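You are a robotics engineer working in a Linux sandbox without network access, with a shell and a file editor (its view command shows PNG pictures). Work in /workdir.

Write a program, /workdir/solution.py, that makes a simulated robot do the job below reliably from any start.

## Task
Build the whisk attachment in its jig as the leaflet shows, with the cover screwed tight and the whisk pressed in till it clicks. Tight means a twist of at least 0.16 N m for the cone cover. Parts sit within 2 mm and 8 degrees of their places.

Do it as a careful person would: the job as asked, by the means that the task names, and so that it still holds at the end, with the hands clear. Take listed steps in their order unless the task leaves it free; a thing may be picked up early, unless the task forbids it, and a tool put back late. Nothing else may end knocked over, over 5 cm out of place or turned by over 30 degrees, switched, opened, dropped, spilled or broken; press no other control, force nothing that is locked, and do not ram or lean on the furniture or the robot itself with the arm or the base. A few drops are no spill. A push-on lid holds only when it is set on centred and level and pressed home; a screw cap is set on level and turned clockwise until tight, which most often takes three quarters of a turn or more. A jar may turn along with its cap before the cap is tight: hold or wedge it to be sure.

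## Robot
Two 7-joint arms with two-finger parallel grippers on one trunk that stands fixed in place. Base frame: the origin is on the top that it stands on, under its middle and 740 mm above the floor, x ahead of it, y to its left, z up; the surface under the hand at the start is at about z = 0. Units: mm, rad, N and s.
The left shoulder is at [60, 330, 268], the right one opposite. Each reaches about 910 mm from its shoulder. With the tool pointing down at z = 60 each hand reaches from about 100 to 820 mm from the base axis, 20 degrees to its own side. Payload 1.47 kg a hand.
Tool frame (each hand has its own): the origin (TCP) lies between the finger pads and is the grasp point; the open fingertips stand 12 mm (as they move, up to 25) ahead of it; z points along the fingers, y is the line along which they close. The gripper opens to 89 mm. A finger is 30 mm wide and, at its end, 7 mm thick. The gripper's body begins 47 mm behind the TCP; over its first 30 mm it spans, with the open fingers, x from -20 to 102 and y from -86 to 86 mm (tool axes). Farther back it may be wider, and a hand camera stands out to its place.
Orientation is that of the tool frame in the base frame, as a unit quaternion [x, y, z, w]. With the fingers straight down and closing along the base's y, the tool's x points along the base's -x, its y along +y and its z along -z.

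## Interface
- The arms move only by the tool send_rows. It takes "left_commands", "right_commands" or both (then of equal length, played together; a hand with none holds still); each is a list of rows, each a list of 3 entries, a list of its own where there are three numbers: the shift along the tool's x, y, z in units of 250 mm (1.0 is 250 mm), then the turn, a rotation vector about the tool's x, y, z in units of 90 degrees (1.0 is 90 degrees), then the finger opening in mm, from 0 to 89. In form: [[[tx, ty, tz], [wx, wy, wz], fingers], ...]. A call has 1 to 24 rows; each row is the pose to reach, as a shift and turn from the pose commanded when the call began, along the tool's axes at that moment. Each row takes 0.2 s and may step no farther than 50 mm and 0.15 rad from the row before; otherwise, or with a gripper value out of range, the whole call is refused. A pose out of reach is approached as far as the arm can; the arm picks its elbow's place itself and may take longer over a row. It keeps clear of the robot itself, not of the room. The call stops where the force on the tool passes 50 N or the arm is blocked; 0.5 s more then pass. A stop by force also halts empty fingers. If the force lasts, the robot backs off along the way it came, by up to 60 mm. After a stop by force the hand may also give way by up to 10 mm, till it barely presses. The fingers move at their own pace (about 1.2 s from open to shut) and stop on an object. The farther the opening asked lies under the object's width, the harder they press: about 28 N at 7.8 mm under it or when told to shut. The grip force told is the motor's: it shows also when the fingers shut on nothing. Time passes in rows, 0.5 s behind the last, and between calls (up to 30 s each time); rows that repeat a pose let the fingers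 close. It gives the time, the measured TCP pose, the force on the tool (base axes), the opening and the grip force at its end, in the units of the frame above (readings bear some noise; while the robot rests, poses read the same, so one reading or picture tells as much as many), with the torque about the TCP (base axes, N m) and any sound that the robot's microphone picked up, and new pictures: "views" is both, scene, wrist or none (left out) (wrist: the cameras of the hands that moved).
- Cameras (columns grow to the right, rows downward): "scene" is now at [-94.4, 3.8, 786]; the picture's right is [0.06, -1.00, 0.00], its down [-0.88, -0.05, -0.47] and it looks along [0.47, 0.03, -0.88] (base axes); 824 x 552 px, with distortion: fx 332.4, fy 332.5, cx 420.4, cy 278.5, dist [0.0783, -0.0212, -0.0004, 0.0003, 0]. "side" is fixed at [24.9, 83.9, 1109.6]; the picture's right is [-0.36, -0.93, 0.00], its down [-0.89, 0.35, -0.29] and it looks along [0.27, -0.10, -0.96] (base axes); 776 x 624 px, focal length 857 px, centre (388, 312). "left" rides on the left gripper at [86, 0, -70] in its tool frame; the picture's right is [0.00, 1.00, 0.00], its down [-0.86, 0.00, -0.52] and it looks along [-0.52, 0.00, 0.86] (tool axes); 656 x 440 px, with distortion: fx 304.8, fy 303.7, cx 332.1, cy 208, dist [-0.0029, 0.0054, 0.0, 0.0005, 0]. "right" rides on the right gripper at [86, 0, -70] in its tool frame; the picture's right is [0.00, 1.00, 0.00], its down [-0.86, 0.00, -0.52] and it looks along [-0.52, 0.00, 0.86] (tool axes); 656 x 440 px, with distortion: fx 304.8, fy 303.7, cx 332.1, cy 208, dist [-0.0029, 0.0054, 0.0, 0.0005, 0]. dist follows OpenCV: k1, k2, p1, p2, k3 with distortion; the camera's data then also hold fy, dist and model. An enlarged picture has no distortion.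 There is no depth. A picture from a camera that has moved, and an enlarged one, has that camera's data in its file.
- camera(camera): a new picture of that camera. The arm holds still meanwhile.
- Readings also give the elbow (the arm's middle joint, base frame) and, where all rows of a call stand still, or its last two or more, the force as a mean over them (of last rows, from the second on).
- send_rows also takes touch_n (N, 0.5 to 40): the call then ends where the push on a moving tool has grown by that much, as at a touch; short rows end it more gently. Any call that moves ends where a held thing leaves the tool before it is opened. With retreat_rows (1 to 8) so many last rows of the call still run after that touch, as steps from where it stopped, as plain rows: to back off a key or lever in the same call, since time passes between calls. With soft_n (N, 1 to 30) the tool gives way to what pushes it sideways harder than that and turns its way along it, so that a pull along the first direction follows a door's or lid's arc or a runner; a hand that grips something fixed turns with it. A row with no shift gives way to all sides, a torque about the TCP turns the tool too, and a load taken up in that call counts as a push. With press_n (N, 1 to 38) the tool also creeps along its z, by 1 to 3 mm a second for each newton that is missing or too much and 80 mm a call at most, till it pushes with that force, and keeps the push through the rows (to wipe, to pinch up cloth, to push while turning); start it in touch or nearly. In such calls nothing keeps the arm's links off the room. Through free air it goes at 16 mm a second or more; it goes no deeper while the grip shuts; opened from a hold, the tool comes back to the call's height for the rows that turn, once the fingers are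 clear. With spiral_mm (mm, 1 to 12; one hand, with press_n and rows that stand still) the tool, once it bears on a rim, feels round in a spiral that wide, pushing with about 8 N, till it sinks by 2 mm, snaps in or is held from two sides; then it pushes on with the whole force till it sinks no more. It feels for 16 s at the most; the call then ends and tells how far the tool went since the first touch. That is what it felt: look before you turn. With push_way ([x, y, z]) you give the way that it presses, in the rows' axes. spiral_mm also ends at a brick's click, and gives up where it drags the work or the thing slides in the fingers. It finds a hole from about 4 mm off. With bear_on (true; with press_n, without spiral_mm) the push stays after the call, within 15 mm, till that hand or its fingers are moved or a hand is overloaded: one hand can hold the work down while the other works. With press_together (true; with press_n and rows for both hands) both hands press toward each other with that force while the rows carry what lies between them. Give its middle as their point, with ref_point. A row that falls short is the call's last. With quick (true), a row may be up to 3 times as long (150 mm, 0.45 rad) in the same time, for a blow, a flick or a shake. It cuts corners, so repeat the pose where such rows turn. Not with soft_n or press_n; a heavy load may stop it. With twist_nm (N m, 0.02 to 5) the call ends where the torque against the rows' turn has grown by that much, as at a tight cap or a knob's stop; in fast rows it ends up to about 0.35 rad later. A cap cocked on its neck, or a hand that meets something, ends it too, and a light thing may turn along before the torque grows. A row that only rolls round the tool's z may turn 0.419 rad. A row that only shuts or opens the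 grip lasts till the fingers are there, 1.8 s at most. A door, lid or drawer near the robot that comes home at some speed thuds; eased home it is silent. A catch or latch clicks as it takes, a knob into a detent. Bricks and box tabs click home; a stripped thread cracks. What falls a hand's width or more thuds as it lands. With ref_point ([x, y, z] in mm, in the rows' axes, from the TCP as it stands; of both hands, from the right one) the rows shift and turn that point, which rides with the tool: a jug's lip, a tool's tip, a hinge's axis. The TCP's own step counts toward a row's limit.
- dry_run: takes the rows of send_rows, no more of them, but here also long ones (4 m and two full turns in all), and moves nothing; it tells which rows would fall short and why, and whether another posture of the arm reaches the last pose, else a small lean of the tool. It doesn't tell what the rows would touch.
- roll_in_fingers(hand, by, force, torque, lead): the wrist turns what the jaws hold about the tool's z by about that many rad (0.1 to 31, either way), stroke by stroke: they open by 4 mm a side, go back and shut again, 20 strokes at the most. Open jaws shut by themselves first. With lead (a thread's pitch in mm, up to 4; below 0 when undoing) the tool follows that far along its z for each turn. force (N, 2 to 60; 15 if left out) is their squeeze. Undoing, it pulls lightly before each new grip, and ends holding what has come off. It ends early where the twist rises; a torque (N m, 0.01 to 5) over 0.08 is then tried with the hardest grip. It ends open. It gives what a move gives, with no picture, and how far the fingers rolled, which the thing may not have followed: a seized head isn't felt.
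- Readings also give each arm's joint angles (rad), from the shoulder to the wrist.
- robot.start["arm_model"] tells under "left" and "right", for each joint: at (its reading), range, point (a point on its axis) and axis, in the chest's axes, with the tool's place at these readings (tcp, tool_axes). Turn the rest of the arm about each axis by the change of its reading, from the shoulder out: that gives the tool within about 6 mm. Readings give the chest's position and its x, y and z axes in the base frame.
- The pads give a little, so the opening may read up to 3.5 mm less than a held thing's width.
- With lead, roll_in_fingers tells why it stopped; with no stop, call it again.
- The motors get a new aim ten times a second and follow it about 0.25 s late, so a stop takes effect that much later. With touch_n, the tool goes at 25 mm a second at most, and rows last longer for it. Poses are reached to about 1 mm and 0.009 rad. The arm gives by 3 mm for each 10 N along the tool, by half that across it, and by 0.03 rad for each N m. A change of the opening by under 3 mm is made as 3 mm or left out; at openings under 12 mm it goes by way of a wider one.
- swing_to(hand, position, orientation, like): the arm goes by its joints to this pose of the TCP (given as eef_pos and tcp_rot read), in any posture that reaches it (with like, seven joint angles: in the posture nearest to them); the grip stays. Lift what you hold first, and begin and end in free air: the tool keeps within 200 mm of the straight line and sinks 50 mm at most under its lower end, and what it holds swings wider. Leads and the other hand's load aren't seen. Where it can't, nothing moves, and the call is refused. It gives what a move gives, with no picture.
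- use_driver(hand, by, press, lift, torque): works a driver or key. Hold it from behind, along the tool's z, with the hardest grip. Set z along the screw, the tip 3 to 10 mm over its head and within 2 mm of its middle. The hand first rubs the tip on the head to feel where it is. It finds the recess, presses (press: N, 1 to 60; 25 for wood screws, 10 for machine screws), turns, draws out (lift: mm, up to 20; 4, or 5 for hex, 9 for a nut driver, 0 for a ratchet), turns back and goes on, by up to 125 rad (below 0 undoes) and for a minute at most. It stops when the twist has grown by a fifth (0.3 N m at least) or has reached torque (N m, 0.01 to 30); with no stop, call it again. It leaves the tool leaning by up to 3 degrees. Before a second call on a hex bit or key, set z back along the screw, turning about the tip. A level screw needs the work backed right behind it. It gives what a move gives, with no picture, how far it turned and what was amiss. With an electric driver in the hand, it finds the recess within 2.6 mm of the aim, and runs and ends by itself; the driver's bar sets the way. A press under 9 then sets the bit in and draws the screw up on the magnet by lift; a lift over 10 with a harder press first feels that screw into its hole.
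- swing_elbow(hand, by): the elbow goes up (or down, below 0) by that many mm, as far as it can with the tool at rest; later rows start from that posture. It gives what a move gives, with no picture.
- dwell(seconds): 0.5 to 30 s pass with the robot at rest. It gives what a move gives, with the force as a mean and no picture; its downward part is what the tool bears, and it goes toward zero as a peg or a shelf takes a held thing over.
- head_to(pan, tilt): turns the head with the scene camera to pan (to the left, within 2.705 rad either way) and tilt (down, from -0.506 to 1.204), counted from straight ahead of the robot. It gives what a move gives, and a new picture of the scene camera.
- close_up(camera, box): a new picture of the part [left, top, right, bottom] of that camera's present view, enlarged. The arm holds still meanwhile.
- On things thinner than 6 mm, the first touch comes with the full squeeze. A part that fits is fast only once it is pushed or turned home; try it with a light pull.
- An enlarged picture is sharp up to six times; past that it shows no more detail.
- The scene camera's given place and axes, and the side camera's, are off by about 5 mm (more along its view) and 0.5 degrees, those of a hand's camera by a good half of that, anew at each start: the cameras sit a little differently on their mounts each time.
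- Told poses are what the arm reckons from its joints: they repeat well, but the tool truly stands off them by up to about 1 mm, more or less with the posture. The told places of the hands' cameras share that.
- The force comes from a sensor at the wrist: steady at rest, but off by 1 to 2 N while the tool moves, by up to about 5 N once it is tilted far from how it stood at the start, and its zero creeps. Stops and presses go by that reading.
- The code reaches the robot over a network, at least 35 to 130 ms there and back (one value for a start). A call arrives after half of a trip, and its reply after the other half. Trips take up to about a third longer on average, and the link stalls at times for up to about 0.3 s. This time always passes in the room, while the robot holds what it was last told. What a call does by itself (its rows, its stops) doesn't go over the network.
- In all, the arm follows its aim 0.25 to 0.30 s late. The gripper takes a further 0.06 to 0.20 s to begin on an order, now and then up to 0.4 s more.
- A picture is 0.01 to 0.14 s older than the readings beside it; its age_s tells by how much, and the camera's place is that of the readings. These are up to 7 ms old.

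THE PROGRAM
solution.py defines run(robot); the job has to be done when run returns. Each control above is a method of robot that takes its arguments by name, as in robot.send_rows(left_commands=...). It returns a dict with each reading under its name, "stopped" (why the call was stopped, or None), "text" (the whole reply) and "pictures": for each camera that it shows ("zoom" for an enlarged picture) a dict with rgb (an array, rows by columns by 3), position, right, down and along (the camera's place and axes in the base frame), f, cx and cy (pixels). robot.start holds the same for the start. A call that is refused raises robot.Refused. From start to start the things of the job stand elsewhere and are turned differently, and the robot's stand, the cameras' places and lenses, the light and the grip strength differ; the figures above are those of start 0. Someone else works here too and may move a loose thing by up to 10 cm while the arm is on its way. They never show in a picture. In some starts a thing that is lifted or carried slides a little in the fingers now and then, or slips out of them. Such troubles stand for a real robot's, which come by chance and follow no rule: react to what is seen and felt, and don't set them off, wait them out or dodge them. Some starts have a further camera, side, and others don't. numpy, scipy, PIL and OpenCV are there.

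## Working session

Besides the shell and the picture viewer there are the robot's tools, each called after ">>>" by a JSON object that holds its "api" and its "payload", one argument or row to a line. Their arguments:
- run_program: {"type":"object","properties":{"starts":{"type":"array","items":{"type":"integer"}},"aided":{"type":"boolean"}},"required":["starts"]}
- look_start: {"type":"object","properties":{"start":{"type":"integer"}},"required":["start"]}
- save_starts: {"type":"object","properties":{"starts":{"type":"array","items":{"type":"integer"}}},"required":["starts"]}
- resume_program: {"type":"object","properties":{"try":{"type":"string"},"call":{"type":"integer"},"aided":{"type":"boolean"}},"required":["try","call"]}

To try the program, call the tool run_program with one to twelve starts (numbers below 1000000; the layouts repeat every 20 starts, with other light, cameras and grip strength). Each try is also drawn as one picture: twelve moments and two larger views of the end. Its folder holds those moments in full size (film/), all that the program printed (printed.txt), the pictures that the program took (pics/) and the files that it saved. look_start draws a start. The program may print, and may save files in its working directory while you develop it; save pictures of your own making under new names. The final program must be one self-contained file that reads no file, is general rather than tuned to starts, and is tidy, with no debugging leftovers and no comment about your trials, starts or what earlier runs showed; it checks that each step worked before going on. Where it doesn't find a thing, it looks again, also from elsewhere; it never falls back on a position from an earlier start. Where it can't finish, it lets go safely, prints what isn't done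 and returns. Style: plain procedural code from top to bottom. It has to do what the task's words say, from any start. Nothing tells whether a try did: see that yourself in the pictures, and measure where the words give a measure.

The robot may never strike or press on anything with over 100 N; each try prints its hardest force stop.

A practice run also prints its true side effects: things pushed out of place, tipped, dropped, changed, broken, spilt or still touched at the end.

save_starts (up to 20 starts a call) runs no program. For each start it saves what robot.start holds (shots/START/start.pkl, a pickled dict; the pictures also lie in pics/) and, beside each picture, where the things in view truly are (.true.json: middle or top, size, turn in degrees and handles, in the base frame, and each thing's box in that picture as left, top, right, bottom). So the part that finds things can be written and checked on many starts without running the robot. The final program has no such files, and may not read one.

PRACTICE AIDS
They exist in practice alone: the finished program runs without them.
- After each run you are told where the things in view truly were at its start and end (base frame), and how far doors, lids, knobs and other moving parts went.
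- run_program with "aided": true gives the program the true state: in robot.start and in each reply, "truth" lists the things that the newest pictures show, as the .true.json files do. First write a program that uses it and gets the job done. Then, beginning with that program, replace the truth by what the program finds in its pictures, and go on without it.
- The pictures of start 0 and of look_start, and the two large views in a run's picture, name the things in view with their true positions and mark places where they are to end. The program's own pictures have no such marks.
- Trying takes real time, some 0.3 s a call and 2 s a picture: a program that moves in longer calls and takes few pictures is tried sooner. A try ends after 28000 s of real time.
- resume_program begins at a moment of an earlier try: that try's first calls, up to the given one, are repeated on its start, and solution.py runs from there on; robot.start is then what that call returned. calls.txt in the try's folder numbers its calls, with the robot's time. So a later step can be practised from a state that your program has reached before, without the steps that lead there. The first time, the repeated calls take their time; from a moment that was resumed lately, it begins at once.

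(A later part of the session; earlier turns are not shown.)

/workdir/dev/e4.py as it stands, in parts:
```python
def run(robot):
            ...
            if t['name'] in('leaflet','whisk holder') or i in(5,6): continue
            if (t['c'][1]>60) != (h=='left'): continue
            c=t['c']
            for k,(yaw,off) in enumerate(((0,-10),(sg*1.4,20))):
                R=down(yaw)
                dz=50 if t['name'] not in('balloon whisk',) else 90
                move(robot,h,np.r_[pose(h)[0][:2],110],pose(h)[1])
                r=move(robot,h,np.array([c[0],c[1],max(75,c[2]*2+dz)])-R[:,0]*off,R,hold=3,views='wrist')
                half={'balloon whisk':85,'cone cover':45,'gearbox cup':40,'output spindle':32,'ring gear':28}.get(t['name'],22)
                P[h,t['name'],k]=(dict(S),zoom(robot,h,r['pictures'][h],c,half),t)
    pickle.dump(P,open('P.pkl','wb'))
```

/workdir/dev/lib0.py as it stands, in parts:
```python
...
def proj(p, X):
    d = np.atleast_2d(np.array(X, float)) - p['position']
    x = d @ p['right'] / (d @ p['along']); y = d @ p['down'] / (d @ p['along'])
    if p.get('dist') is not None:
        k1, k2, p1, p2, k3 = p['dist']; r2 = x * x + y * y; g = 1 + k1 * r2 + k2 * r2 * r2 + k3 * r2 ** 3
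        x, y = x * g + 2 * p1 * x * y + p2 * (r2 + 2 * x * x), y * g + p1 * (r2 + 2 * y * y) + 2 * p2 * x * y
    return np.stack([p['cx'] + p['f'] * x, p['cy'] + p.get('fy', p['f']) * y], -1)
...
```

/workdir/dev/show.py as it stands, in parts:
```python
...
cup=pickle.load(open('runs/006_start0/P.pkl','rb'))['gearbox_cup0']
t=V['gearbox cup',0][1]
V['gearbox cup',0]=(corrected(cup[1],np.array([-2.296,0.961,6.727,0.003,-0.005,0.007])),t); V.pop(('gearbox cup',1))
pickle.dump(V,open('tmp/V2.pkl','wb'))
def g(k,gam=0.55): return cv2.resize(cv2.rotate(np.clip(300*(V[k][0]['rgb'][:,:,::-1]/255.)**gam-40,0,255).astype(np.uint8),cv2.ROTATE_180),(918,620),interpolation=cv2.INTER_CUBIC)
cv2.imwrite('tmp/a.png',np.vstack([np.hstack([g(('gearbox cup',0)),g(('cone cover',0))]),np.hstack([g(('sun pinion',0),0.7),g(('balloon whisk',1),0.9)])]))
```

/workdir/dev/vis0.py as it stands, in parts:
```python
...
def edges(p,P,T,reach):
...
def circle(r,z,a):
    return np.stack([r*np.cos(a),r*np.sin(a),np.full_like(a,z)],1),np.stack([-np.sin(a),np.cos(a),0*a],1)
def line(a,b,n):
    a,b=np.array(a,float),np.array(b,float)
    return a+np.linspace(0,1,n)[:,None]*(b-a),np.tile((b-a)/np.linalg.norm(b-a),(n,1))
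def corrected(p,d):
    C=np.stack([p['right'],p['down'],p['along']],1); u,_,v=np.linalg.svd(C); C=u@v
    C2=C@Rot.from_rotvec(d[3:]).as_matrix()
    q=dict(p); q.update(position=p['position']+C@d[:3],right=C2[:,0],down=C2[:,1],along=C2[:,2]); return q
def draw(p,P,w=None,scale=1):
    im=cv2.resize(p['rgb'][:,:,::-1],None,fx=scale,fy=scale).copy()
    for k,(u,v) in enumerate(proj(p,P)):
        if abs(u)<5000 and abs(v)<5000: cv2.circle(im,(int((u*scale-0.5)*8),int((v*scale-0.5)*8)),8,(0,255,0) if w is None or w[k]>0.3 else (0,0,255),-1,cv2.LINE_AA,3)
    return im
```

View /workdir/tmp/a.png

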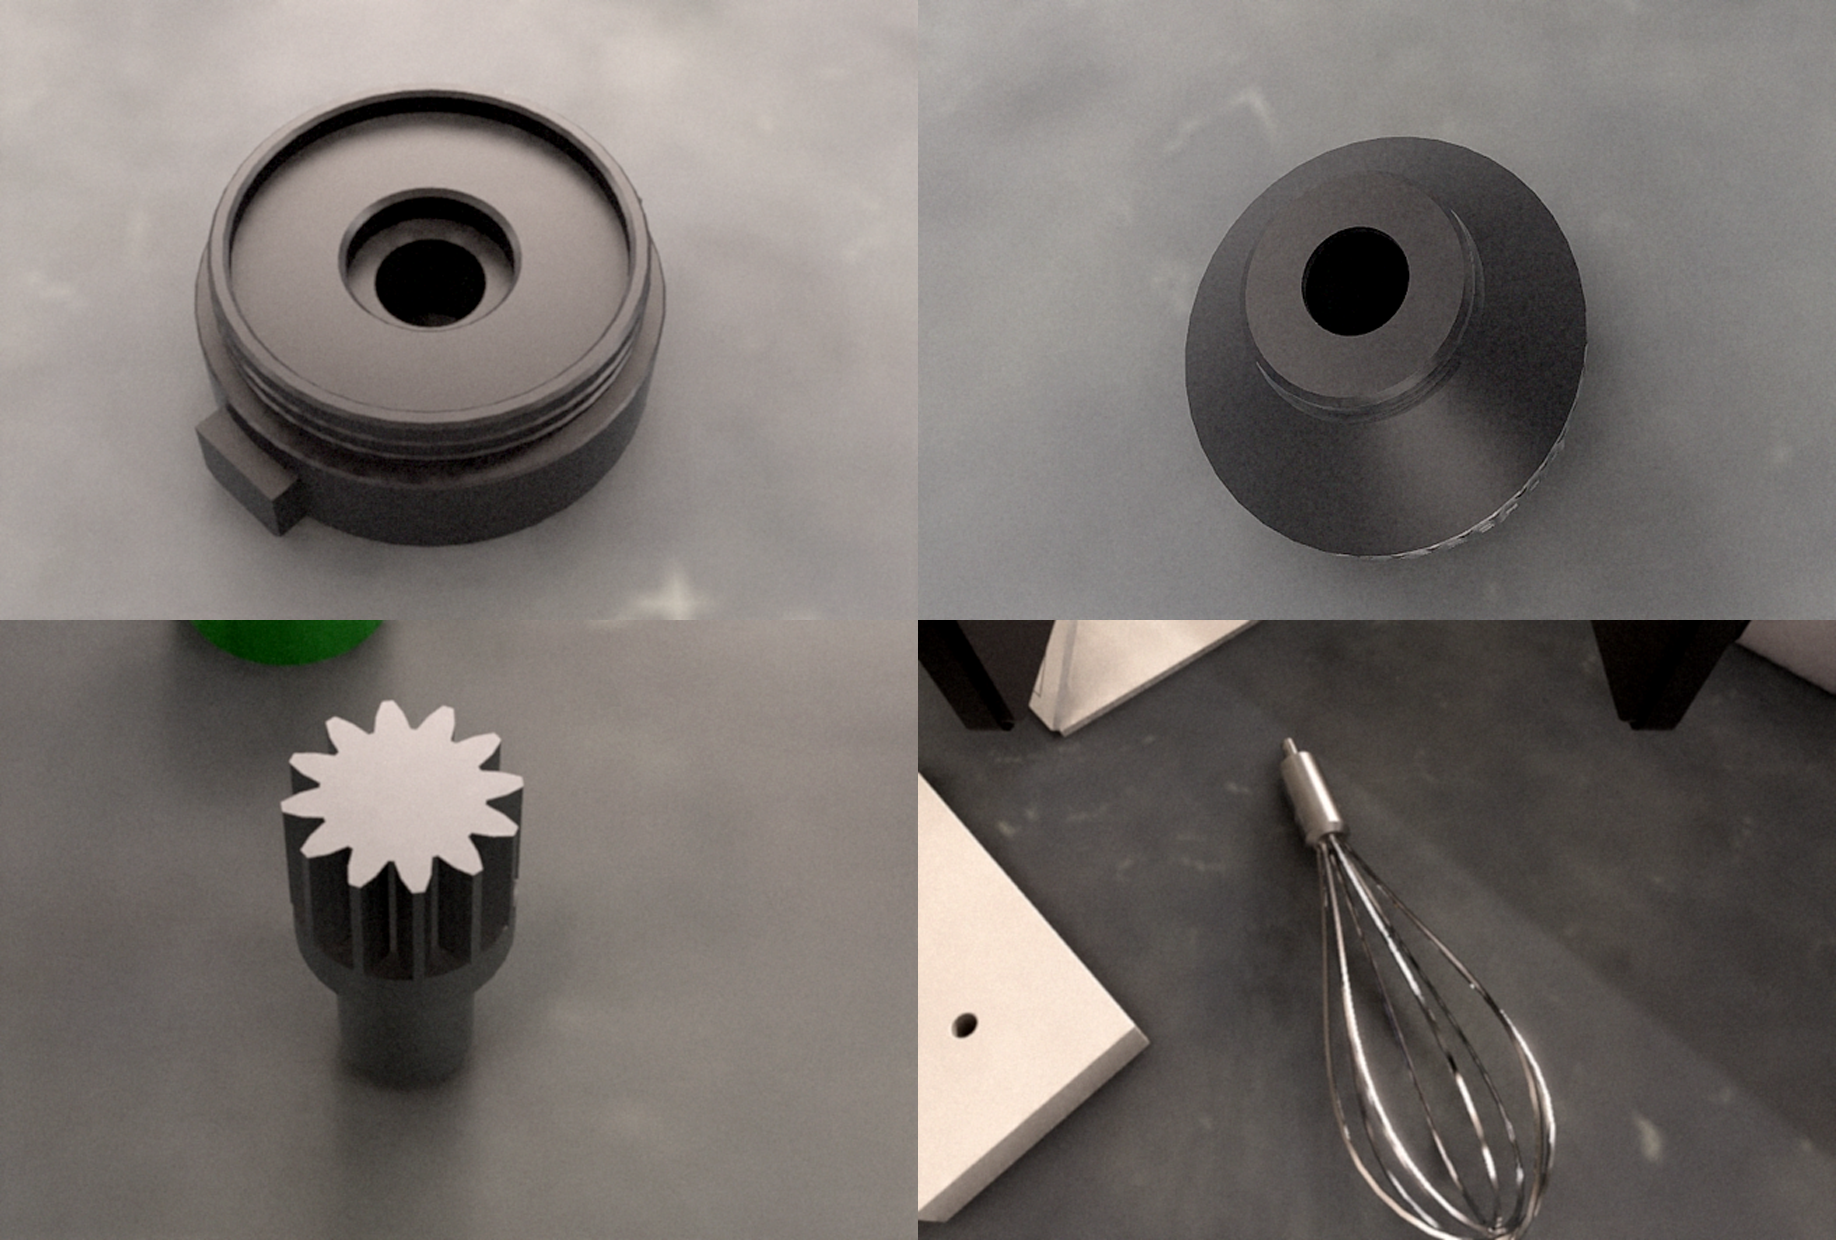

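```bash
cd /workdir; cat > dev/refine.py <<'E'
from vis0 import *
np.set_printoptions(suppress=True,linewidth=200,precision=2)
V=pickle.load(open('tmp/V2.pkl','rb'))
def gear(n,flank,z):
    pts=[]
    for k in range(n):
        c=2*np.pi*k/n
        pts+=[(r*np.cos(c-w/r),r*np.sin(c-w/r),z) for r,w in flank]+[(r*np.cos(c+w/r),r*np.sin(c+w/r),z) for r,w in flank[::-1]]
    return np.array(pts+pts[:1])
def ringp(ri,ro,h,ci,co): return [(ri,0),(ro,0),(ro,h-co),(ro-co,h),(ri+ci,h),(ri,h-ci)]
def P3(r): return [(r*np.cos(a),r*np.sin(a)) for a in np.radians([0,120,240])]
def circ(c,r,z): a=np.linspace(0,2*np.pi,13); return np.stack([c[0]+r*np.cos(a),c[1]+r*np.sin(a),0*a+z],1)
def lug(s,x,w,z0,z1,x0): return [np.array(l)*[s,1,1] for l in ([(x0,w,z1),(x,w,z1),(x,-w,z1),(x0,-w,z1)],[(x,w,z1),(x,w,z0),(x,-w,z0),(x,-w,z1)])]
M={
 'wide bush':([5.2,10,9,.7,.6],lambda g:([((0,0),ringp(*g))],[]),1),
 'spacer':([6.3,9,8,.8],lambda g:([((0,0),[(g[0],0),(g[1],0),(g[1],g[2]),(g[0]+g[3],g[2]),(g[0],g[2]-g[3])])],[]),1),
 'splash seal':([6.3,10.5,8,.8,1.2,.5],lambda g:([((0,0),[(g[0],0),(g[1]-g[5],0),(g[1],g[5])]+ringp(*g[:5])[2:])],[]),1),
 'spindle bearing':([6.2,11,8,.7,.6,7.7,9.6],lambda g:([((0,0),ringp(*g[:5])[:4]+[(g[6],g[2]),(g[5],g[2])]+ringp(*g[:5])[4:])],[]),1),
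 'cone cover':([6.6,52,13.4,1,44.5,29.1,25.4,29.4,15.4],lambda g:([((0,0),[(g[0],0),(g[7],0),(g[5],g[6]),(g[8],g[4]),(g[2]+g[3],g[1]-g[3]),(g[2],g[1]),(g[0],g[1])])],[]),1),
 'gearbox cup':([6.8,17,10.3,.8,21.5,23.6,24,25.3,26.2,13,29,33.5,7,1,10],lambda g:([((0,0),[(g[0],0),(g[10],0),(g[10],g[9]),(g[8],g[9]),(g[8],g[6]-1),(g[7],g[6]),(g[5]+.6,g[6]),(g[5],g[6]-.6),(g[5],g[4]),(g[2]+g[3],g[4]),(g[2],g[4]-g[3]),(g[2],g[1]),(g[0],g[1])])],lug(1,*g[11:15],29)+lug(-1,*g[11:15],29)),2),
 'output spindle':([18.3,8,6,41,1.1,4.1,2.9,39.6,13.2,2.2,.4],lambda g:([((0,0),[(0,0),(g[0],0),(g[0],g[1]-g[10]),(g[0]-g[10],g[1]),(g[2],g[1]),(g[2],g[3]-g[4]),(g[2]-g[4],g[3]),(g[5],g[3]),(g[6],g[7]),(g[6],30),(0,30)])],[circ(c,g[9],g[1]) for c in P3(g[8])]),3),
 'planet carrier':([10.4,18.2,8,13.2,2,23,1.4,.7],lambda g:([((0,0),[(g[0],0),(g[1],0),(g[1],g[2]),(g[0],g[2])])]+[(c,[(0,g[2]),(g[4],g[2]),(g[4],g[5]-g[6]),(g[7],g[5]),(0,g[5])]) for c in P3(g[3])],[]),3),
 'planet gear':([2.15,10,4.9,1.1,6.2,.85,7.2,.3],lambda g:([((0,0),[(g[0],0),(g[2],0),(g[2],g[1]-.05),(g[0],g[1])],[3])],[gear(12,g[2:8].reshape(3,2),g[1])]),12),
 'sun pinion':([5,14,7.5,18,29,5.2,1.1,6.6,.85,7.7,.3],lambda g:([((0,0),[(0,0),(g[0],0),(g[0],g[1]),(g[2],g[1]),(g[2],g[3]),(g[5],g[3]),(g[5],g[4]),(0,g[4])],[1,3,4])],[gear(12,g[5:11].reshape(3,2),g[4])]),12),
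 'ring gear':([23.3,18,18.7,1.2,19.8,.85,21.1,.35],lambda g:([((0,0),[(g[6],0),(g[0],0),(g[0],g[1]),(g[6],g[1])],[1,2])],[gear(36,g[2:8].reshape(3,2),g[1])]),36),
}
def points(m,eye):
    out=[]
    for b in m[0]:
        c=np.r_[b[0],0]; pr=np.array(b[1],float); use=b[2] if len(b)>2 else range(len(pr))
        for i in use:
            r,z=pr[i]
            if r>0:
                P,T=circle(r,z,np.linspace(0,2*np.pi,60 if len(m[0])==1 or b is m[0][0] else 12,endpoint=False)); out.append((P+c,T))
        e=eye-c; D=np.hypot(e[0],e[1]); a0=np.arctan2(e[1],e[0])
        for i in range(len(pr)-1):
            (r0,z0),(r1,z1)=pr[i],pr[i+1]
            if i in SIL[name] or (b is not m[0][0] and i==1):
                k=np.arccos(np.clip((r0+(r1-r0)*(e[2]-z0)/(z1-z0))/D,-1,1))
                for a in(a0-k,a0+k): out.append(line(c+[r0*np.cos(a),r0*np.sin(a),z0],c+[r1*np.cos(a),r1*np.sin(a),z1],8))
    for L in m[1]:
        for a,b in zip(L[:-1],L[1:]):
            n=1 if len(L)>5 else 6
            P,T=line(a,b,n+2); out.append((P[1:-1],T[1:-1]))
    return np.vstack([o[0] for o in out]),np.vstack([o[1] for o in out])
SIL={k:[] for k in M}; SIL['output spindle']=[4]; SIL['sun pinion']=[1]
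def visible(m,P,eye):
    d=eye-P; d/=np.linalg.norm(d,axis=1,keepdims=True)
    Q=P[:,None]+np.r_[np.arange(.5,4,.25),np.arange(4,70,.7)][None,:,None]*d[:,None]; vis=np.ones(len(P),bool)
    for b in m[0]:
        mask=np.zeros((700,400),np.uint8); cv2.fillPoly(mask,[np.int32(np.round(np.array(b[1])*10+[0,10]))],1); mask=cv2.erode(mask,np.ones((3,3)))
        r=np.hypot(Q[...,0]-b[0][0],Q[...,1]-b[0][1])
        vis&=~mask[np.clip(np.round(Q[...,2]*10+10).astype(int),0,699),np.clip(np.round(r*10).astype(int),0,399)].any(1)
    return vis
ims=[]
for name,(g0,f,sym) in M.items():
    g0=np.array(g0,float); pics=[V[name,k][0] for k in(0,1) if (name,k) in V]; t=V[name,0][1]
    def world(y,k,P): return P@Rot.from_euler('z',y[0]).as_matrix().T+y[1+3*k:4+3*k]
    def local(y,k,X): return Rot.from_euler('z',y[0]).as_matrix().T@(X-y[1+3*k:4+3*k])
    x0=np.r_[np.radians(t['yaw']),np.tile([t['c'][0],t['c'][1],0],len(pics)),g0]; n0=1+3*len(pics)
    best=None
    for dy in (np.arange(4)*np.pi/2/sym if sym>3 else np.arange(12)*np.pi/6/sym if sym>1 else [0]):
        x=x0.copy(); x[0]+=dy
        for reach in (10,7,5,4,3,2,2,2):
            C=[]
            for k,p in enumerate(pics):
                eye=local(x,k,p['position']); m=f(x[n0:]); P,T=points(m,eye); v=visible(m,P,eye)
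                C.append((eye,v)+edges(p,world(x,k,P[v]),T[v]@Rot.from_euler('z',x[0]).as_matrix().T,reach))
            free=np.arange(len(x) if reach<=4 else n0)
            def res(u):
                y=x.copy(); y[free]=u; m=f(y[n0:])
                return np.r_[np.concatenate([w*((proj(p,world(y,k,points(m,eye)[0][v]))-e)*n).sum(1) for k,(p,(eye,v,e,n,w)) in enumerate(zip(pics,C))]),(y[n0:]-g0)*1,(y[1:n0]-x0[1:n0])*1]
            r=least_squares(res,x[free],loss='cauchy',f_scale=reach/4,max_nfev=5); x[free]=r.x
            if reach==5 and sym>1:
                w=np.concatenate([c[4] for c in C]); sc=(w*(abs(r.fun[:len(w)])<1)).sum()
                if best is not None and sc<best[3]*0.97: break
        else:
            w=np.concatenate([c[4] for c in C]); s2=(w*(abs(r.fun[:len(w)])<.6)).sum()
            if best is None or s2>best[0]: best=(s2,x.copy(),C,sc if sym>1 else 0,len(w))
    s2,x,C,_,N=best
    print(name,round(s2/N,2),'yaw',round(np.degrees(x[0]-x0[0]),1),x[1:n0]-x0[1:n0],x[n0:],flush=True)
    k=0 if name!='cone cover' else 1; eye,v,e,n,w=C[k]
    ims.append(cv2.rotate(draw(pics[k],world(x,k,points(f(x[n0:]),eye)[0][v]),w),cv2.ROTATE_180)[:440,88:568])
ims.append(ims[0]*0)
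cv2.imwrite('tmp/a.png',np.vstack([np.hstack([cv2.resize(i,(480,440)) for i in ims[k:k+4]]) for k in(0,4,8)]))
E
time python3 dev/refine.py
```

```text
wide bush 0.15 yaw 0.0 [0. 0. 0. 0. 0. 0.] [ 5.2 10.   9.   0.7  0.6]
spacer 0.1 yaw 0.0 [0. 0. 0. 0. 0. 0.] [6.3 9.  8.  0.8]
splash seal 0.13 yaw 0.0 [0. 0. 0. 0. 0. 0.] [ 6.3 10.5  8.   0.8  1.2  0.5]
spindle bearing 0.13 yaw 0.0 [0. 0. 0. 0. 0. 0.] [ 6.2 11.   8.   0.7  0.6  7.7  9.6]
cone cover 0.14 yaw 0.0 [0. 0. 0. 0. 0. 0.] [ 6.6 52.  13.4  1.  44.5 29.1 25.4 29.4 15.4]
gearbox cup 0.52 yaw -1.4 [0.04 0.26 0.05] [ 6.72 17.31 10.08  0.82 22.09 23.61 24.03 25.39 26.04 12.99 28.8  32.9   7.15  0.98 10.11]
output spindle 0.76 yaw 90.3 [ 0.62 -0.52 -0.19  0.29 -0.22  0.05] [18.34  7.6   6.02 40.59  1.    4.02  2.77 39.32 13.22  2.38  0.39]
planet carrier 0.75 yaw 90.7 [ 0.67  0.3   0.23  0.54 -0.21  0.05] [10.48 18.41  6.97 13.24  2.01 22.14  1.25  0.8 ]Traceback (most recent call last):
  File "/workdir/dev/refine.py", line 73, in <module>
    r=least_squares(res,x[free],loss='cauchy',f_scale=reach/4,max_nfev=5); x[free]=r.x
    return func(*args, **kwargs)
    result = trf(vector_fun.fun, vector_fun.jac, x0, f0, J0, lb, ub, ftol, xtol,
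                 gtol, max_nfev, x_scale, loss_function, tr_solver,
                 tr_options.copy(), verbose, callback=callback_wrapped)
    return trf_no_bounds(
        fun, jac, x0, f0, J0, ftol, xtol, gtol, max_nfev, x_scale,
        loss_function, tr_solver, tr_options, verbose, callback=callback)
    f_new = fun(x_new)
    self._update_fun()
    ~~~~~~~~~~~~~~~~^^
    self.f = self.fun_wrapped(xp_copy(self.x))
             ~~~~~~~~~~~~~~~~^^^^^^^^^^^^^^^^^
    return np.atleast_1d(self.fun(x))
                         ~~~~~~~~^^^
    return self.f(x, *self.args, **self.kwargs)
           ~~~~~~^^^^^^^^^^^^^^^^^^^^^^^^^^^^^^
  File "/workdir/dev/refine.py", line 72, in res
    return np.r_[np.concatenate([w*((proj(p,world(y,k,points(m,eye)[0][v]))-e)*n).sum(1) for k,(p,(eye,v,e,n,w)) in enumerate(zip(pics,C))]),(y[n0:]-g0)*1,(y[1:n0]-x0[1:n0])*1]
                                                      ~~~~~~~~~~~~~~~~^^^
IndexError: boolean index did not match indexed array along axis 0; size of axis is 72 but size of corresponding boolean axis is 132

real	0m27.980s
user	0m44.687s
sys	0m0.284s
```

View /workdir/tmp/a.png

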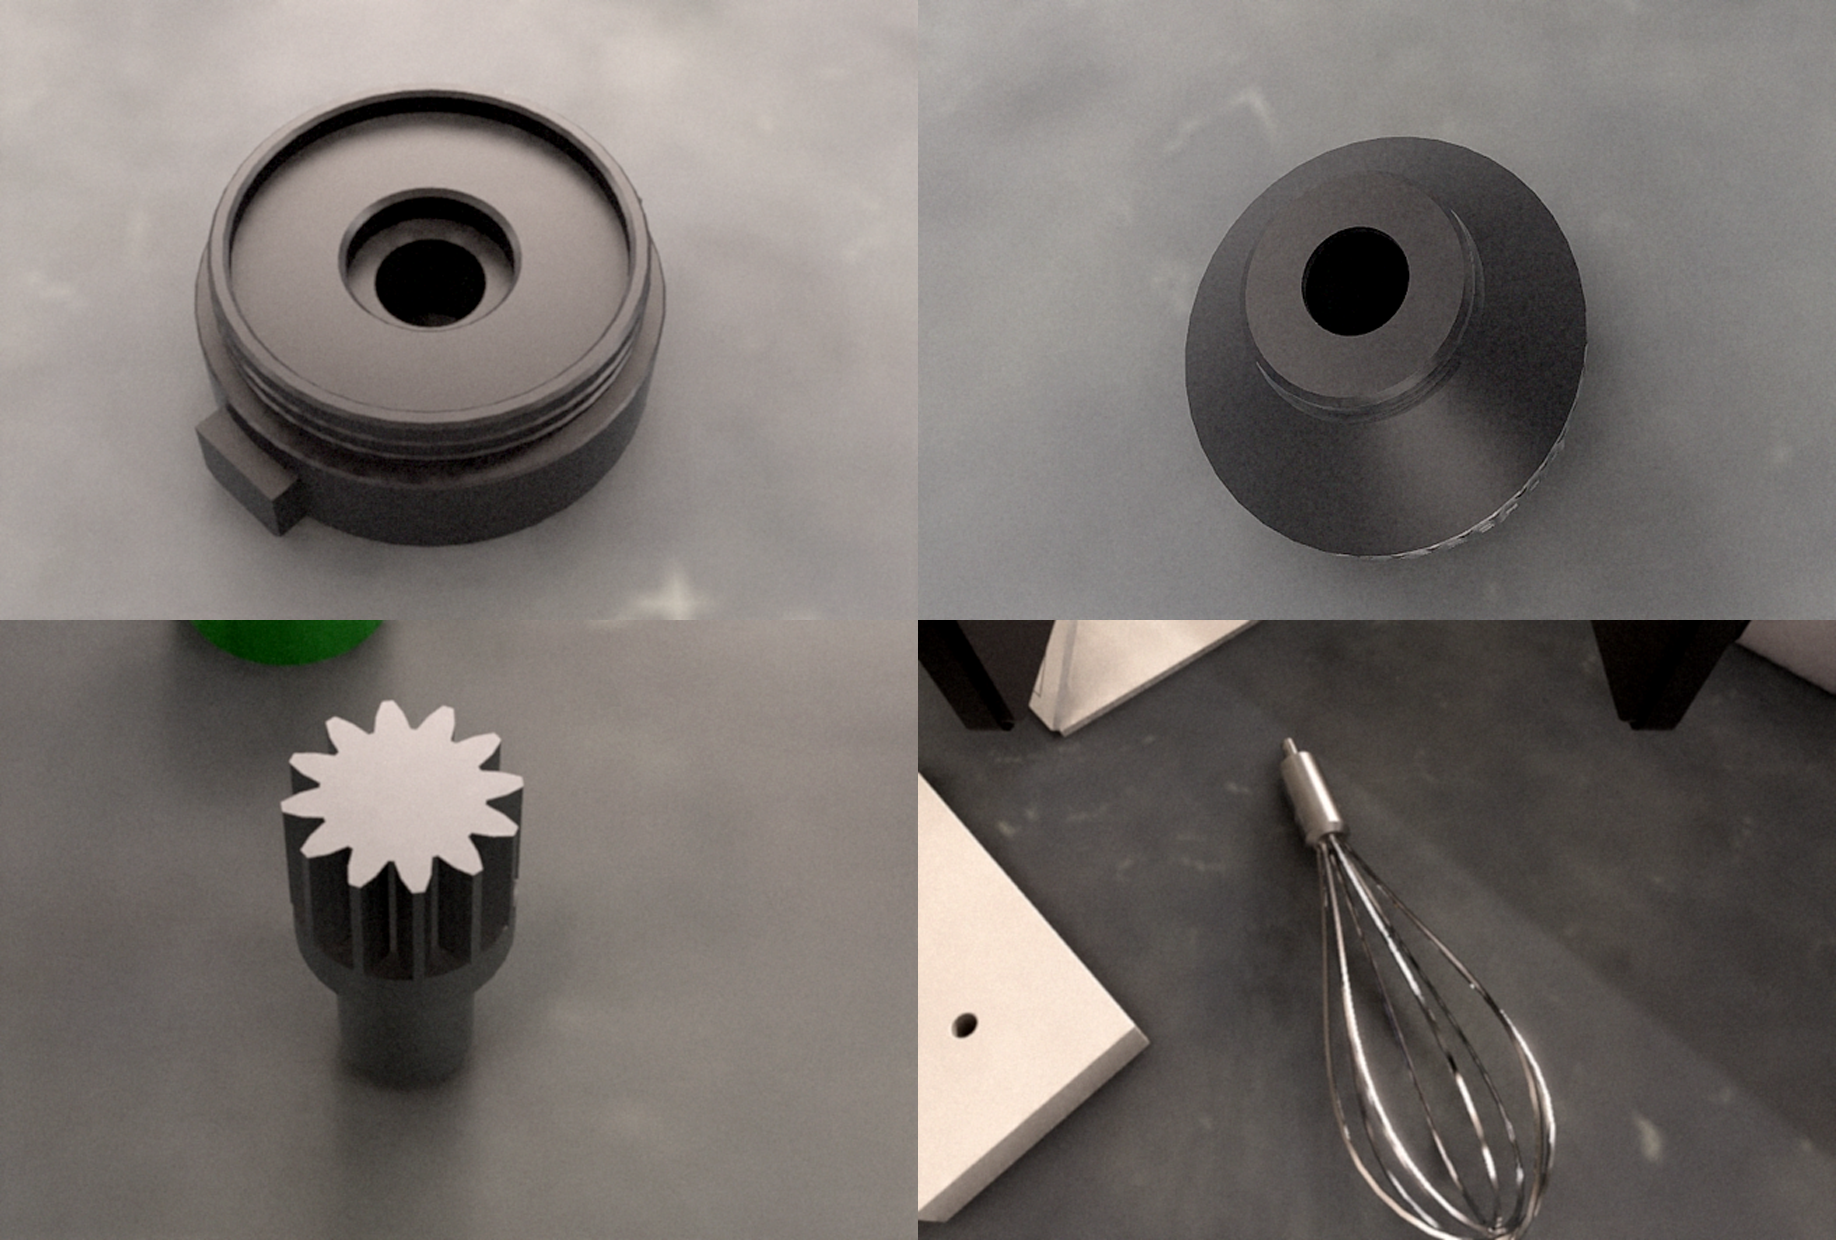

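```bash
cd /workdir; cat >> dev/vis0.py <<'E'
class R_: pass
def gn(res,x,soft,n=2):
    x=np.array(x,float)
    for _ in range(n):
        r=res(x); J=np.stack([(res(x+1e-4*e)-r)/1e-4 for e in np.eye(len(x))],1)
        d=np.zeros(len(x))
        for _ in range(4):
            w=1/(1+((r+J@d)/soft)**2)
            d=-np.linalg.solve(J.T@(J*w[:,None])+1e-3*np.eye(len(x)),J.T@(w*r))
        x=x+d
    o=R_(); o.x=x; o.fun=res(x); return o
E
sed -i "s/r=least_squares(res,x\[free\],loss='cauchy',f_scale=reach\/4,max_nfev=5)/r=gn(res,x[free],reach\/4,1)/; s/if r>0:/if abs(r)>0.01:/" dev/refine.py; export OMP_NUM_THREADS=1 OPENBLAS_NUM_THREADS=1; time python3 dev/refine.py && cp tmp/a.png tmp/ref.png
```

```text
wide bush 0.0 yaw -5439.0 [ 0.89 -0.34  0.45  0.17 -0.27 -0.01] [ 5.26 10.04  8.2   0.83  0.82]
spacer 0.0 yaw -2479.8 [ 0.32 -0.32 -0.04  0.35 -0.38  0.12] [6.31 9.04 7.92 0.74]
splash seal 0.04 yaw -12733.8 [0.5  0.27 0.1  0.21 0.14 0.03] [ 6.35 10.53  7.38  0.73  1.22  0.48]
spindle bearing 0.0 yaw -1769.6 [ 0.84 -0.22  0.05  0.26  0.05  0.12] [ 6.33 11.06  7.57  0.53  0.51  7.68  9.63]
cone cover 0.31 yaw -2429.7 [ 0.14 -0.61 -0.02  0.31 -0.71  0.34] [ 6.58 52.42 13.41  0.98 44.78 29.2  25.51 29.2  15.43]
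gearbox cup 0.48 yaw 152.1 [0.04 0.26 0.15] [ 6.72 17.21 10.08  0.82 22.   23.61 23.93 25.41 26.05 13.03 28.85 33.61  6.98  1.02 10.99]
output spindle 0.76 yaw 90.3 [ 0.62 -0.52 -0.19  0.28 -0.23  0.05] [18.34  7.6   6.02 40.59  1.    4.02  2.77 39.32 13.22  2.38  0.38]
planet carrier 0.75 yaw 90.7 [ 0.67  0.3   0.23  0.54 -0.21  0.05] [10.48 18.41  6.97 13.24  2.01 22.14  1.25  0.8 ]
planet gear 1.0 yaw 15.0 [ 0.39  0.06  0.09  0.4  -0.07  0.11] [ 2.25 10.24  5.36  1.16  6.26  1.05  7.75  0.43]
sun pinion 0.6 yaw 0.1 [ 0.17  0.31  0.46  0.1   0.4  -0.02] [ 4.87 14.87  7.64 18.82 28.76  5.36  1.17  6.63  0.96  7.75  0.34]
ring gear 0.97 yaw 4.9 [-0.27 -0.09  0.08 -0.07 -0.09 -0.21] [23.37 18.08 18.61  1.28 19.78  0.83 21.    0.24]
real	0m17.432s
user	0m16.851s
sys	0m0.216s
```

```bash
cd /workdir; sed -i "s/(y\[1:n0\]-x0\[1:n0\])\*1\]/(y[1:n0]-x0[1:n0])*np.tile([1,1,6],len(pics)),(y[0]-x0[0])*(1e4 if sym==1 else 0)]/" dev/refine.py
python3 - <<'E'
import re
s=open('/workdir/dev/refine.py').read()
s=s.replace("'wide bush':([5.2,10,9,.7,.6],lambda g:([((0,0),ringp(*g))],[]),1),","'wide bush':([5.2,10,9,.8,.8,.8],lambda g:([((0,0),[(g[0],g[5]),(g[1],g[5])]+ringp(*g[:5])[2:])],[]),1),")
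s=s.replace("[6.3,10.5,8,.8,1.2,.5],lambda g:([((0,0),[(g[0],0),(g[1]-g[5],0),(g[1],g[5])]","[6.3,10.5,8,.8,1.2,.8],lambda g:([((0,0),[(g[0],g[5]),(g[1],g[5])]")
open('/workdir/dev/refine.py','w').write(s)
E
export OMP_NUM_THREADS=1 OPENBLAS_NUM_THREADS=1; python3 dev/refine.py && cp tmp/a.png tmp/ref.png
```

```text
wide bush 0.92 yaw 0.0 [ 0.34 -0.34  0.42  0.08  0.11 -0.01] [5.23 9.98 9.03 0.82 0.81 0.89]
spacer 0.8 yaw -0.0 [ 0.33 -0.32 -0.05  0.36 -0.35  0.06] [6.31 9.04 7.92 0.74]
splash seal 0.82 yaw 0.0 [ 0.11  0.27  0.02  0.1   0.4  -0.02] [ 6.32 10.48  8.05  0.72  1.21  0.75]
spindle bearing 0.66 yaw 0.0 [ 0.88 -0.22 -0.02  0.26  0.09  0.03] [ 6.33 11.06  7.57  0.53  0.51  7.68  9.63]
cone cover 0.72 yaw 0.0 [ 0.13 -0.61 -0.01  0.31 -0.71  0.33] [ 6.57 52.45 13.41  0.97 44.77 29.19 25.55 29.17 15.42]
gearbox cup 0.5 yaw 171.0 [0.05 0.27 0.  ] [ 6.72 17.34 10.08  0.82 22.12 23.63 24.05 25.44 26.05 13.11 28.8  33.78  6.96  1.09  8.9 ]
output spindle 0.75 yaw 90.3 [ 0.63 -0.52 -0.18  0.3  -0.22  0.03] [18.35  7.58  6.02 40.57  1.    4.02  2.77 39.3  13.22  2.38  0.39]
planet carrier 0.75 yaw 90.7 [ 0.76  0.3   0.1   0.55 -0.25 -0.04] [10.49 18.42  6.98 13.25  2.01 22.16  1.25  0.8 ]
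planet gear 1.0 yaw 15.0 [ 0.43  0.06 -0.    0.41 -0.04  0.01] [ 2.25 10.27  5.36  1.16  6.26  1.06  7.76  0.43]
sun pinion 0.6 yaw 0.1 [ 0.14  0.31  0.41  0.09  0.35 -0.01] [ 4.84 14.96  7.63 18.91 28.84  5.36  1.17  6.63  0.96  7.75  0.34]
ring gear 0.97 yaw 4.9 [-0.24 -0.09  0.02 -0.06 -0.11 -0.26] [23.37 18.09 18.61  1.28 19.78  0.83 21.01  0.25]
```

View /workdir/tmp/ref.png

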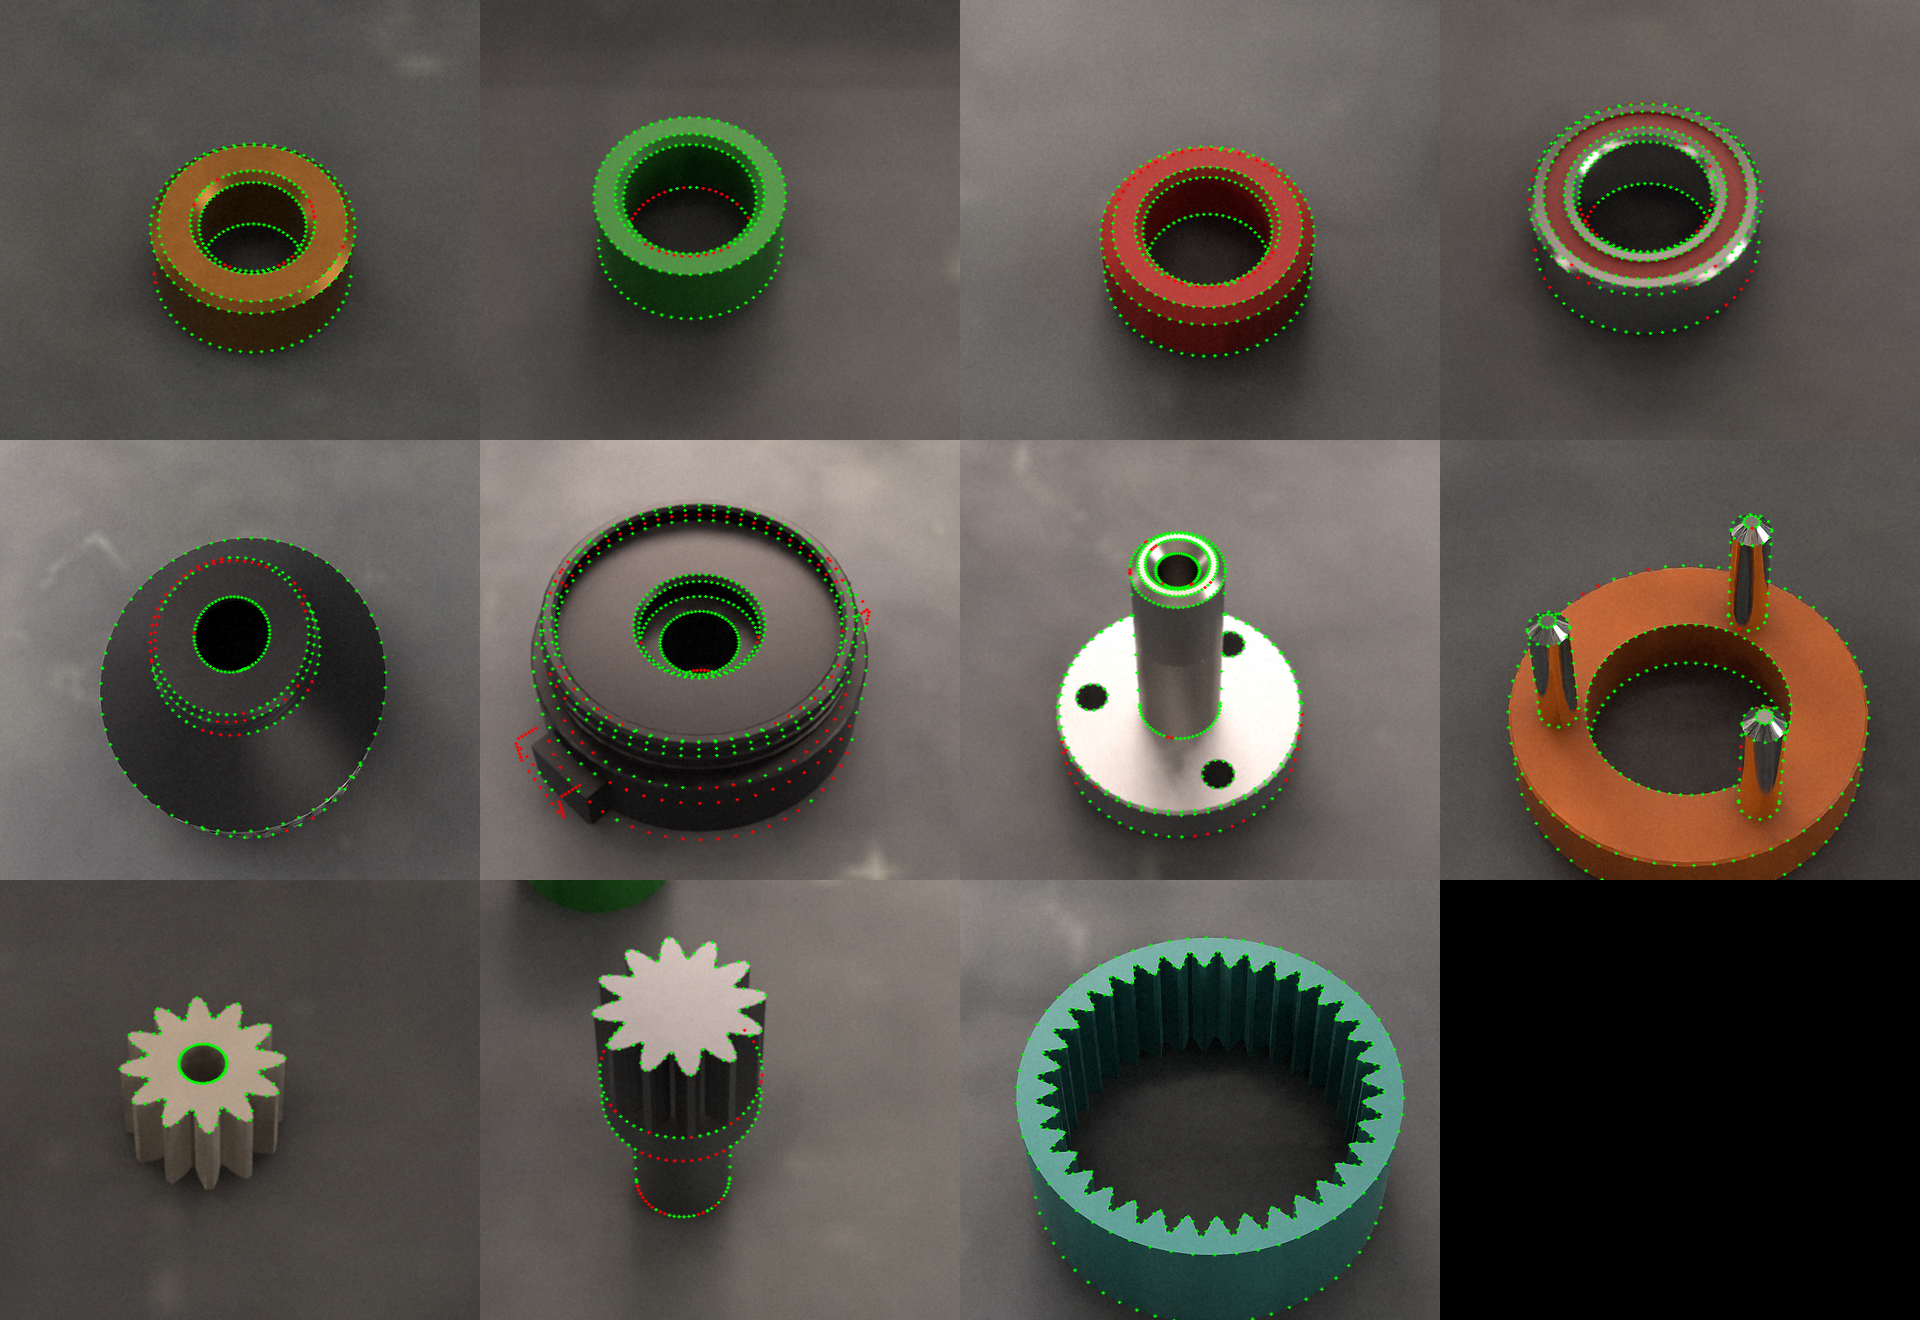

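```bash
cd /workdir; python3 - <<'E'
s=open('/workdir/dev/refine.py').read()
s=s.replace("[6.8,17,10.3,.8,21.5,23.6,24,25.3,26.2,13,29,33.5,7,1,10]","[6.8,16,10.3,.8,21,23.6,24,25.4,26.2,13.5,29,32.5,7,2,10]")
s=s.replace("x0=np.r_[np.radians(t['yaw']),np.tile([t['c'][0],t['c'][1],0]","x0=np.r_[np.radians(t['yaw']),np.tile([t['c'][0],t['c'][1],1.2*(name=='gearbox cup')]")
s=s.replace("for name,(g0,f,sym) in M.items():","for name,(g0,f,sym) in M.items():\n    if name not in('gearbox cup','planet carrier'): continue")
s=s.replace("np.arange(12)*np.pi/6/sym if sym>1 else [0]","[np.pi/2] if sym==3 else [0]")
s=s.replace("[10.4,18.2,8,13.2,2,23,1.4,.7],lambda g:([((0,0),[(g[0],0),(g[1],0),(g[1],g[2]),(g[0],g[2])])]","[10.4,18.4,7.4,13.2,2,22.6,1.3,.8,.4],lambda g:([((0,0),[(g[0],.4),(g[1],.4),(g[1],g[2]-g[8]),(g[1]-g[8],g[2]),(g[0],g[2])])]")
s=s.replace("for reach in (10,7,5,4,3,2,2,2)","for reach in (5,5,4,3,2,2,2)")
s=s[:s.index('ims.append(ims[0]*0)')]+"cv2.imwrite('tmp/ref.png',cv2.resize(np.hstack(ims),None,fx=1.7,fy=1.7))\n"
open('/workdir/dev/refine2.py','w').write(s)
E
export OMP_NUM_THREADS=1 OPENBLAS_NUM_THREADS=1; python3 dev/refine2.py
cat > dev/wh.py <<'E'
from vis0 import *
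V=pickle.load(open('tmp/V2.pkl','rb'))
t=V['balloon whisk',0][1]
yaw=np.radians(t['yaw']); tl=np.radians(t['tilt'])
ims=[]
def ray(p,u,v): d=p['along']+p['right']*(u-p['cx'])/p['f']+p['down']*(v-p['cy'])/p['f']; return d
for k in (0,1):
    p=V['balloon whisk',k][0]
    hd=np.radians(-113.5); ax=np.array([np.cos(hd)*np.sin(tl),np.sin(hd)*np.sin(tl),np.cos(tl)])
    side=np.cross(ax,t['c']-p['position']); side/=np.linalg.norm(side)
    S,Tt=np.meshgrid(np.arange(-90,90,.125),np.arange(-30,30,.125))
    uv=proj(p,(t['c']+S[...,None]*ax+Tt[...,None]*side).reshape(-1,3)).reshape(*S.shape,2).astype(np.float32)-.5
    im=cv2.remap(p['rgb'][:,:,::-1],uv[...,0],uv[...,1],cv2.INTER_CUBIC).copy()
    for s in range(-90,90,10): cv2.line(im,((s+90)*8,0),((s+90)*8,25),(0,255,255)); cv2.putText(im,str(s),((s+90)*8,40),0,.5,(0,255,255))
    ims.append(im)
cv2.imwrite('tmp/a.png',np.vstack([cv2.resize(cv2.imread('tmp/ref.png'),(1440,660))]+ims))
E
python3 dev/wh.py
```

```text
gearbox cup 0.74 yaw -0.8 [0.46 0.27 0.  ] [ 6.74 15.62 10.09  0.84 20.5  23.52 23.89 25.35 26.3  14.27 28.38 32.27  7.01 -0.33 10.44]
planet carrier 0.76 yaw 90.7 [ 0.54  0.3   0.05  0.52 -0.08 -0.04] [10.46 18.34  7.41 13.21  2.01 22.49  1.24  0.8   0.31]Traceback (most recent call last):
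  File "/workdir/dev/wh.py", line 4, in <module>
    yaw=np.radians(t['yaw']); tl=np.radians(t['tilt'])
                                            ~^^^^^^^^
KeyError: 'tilt'
```

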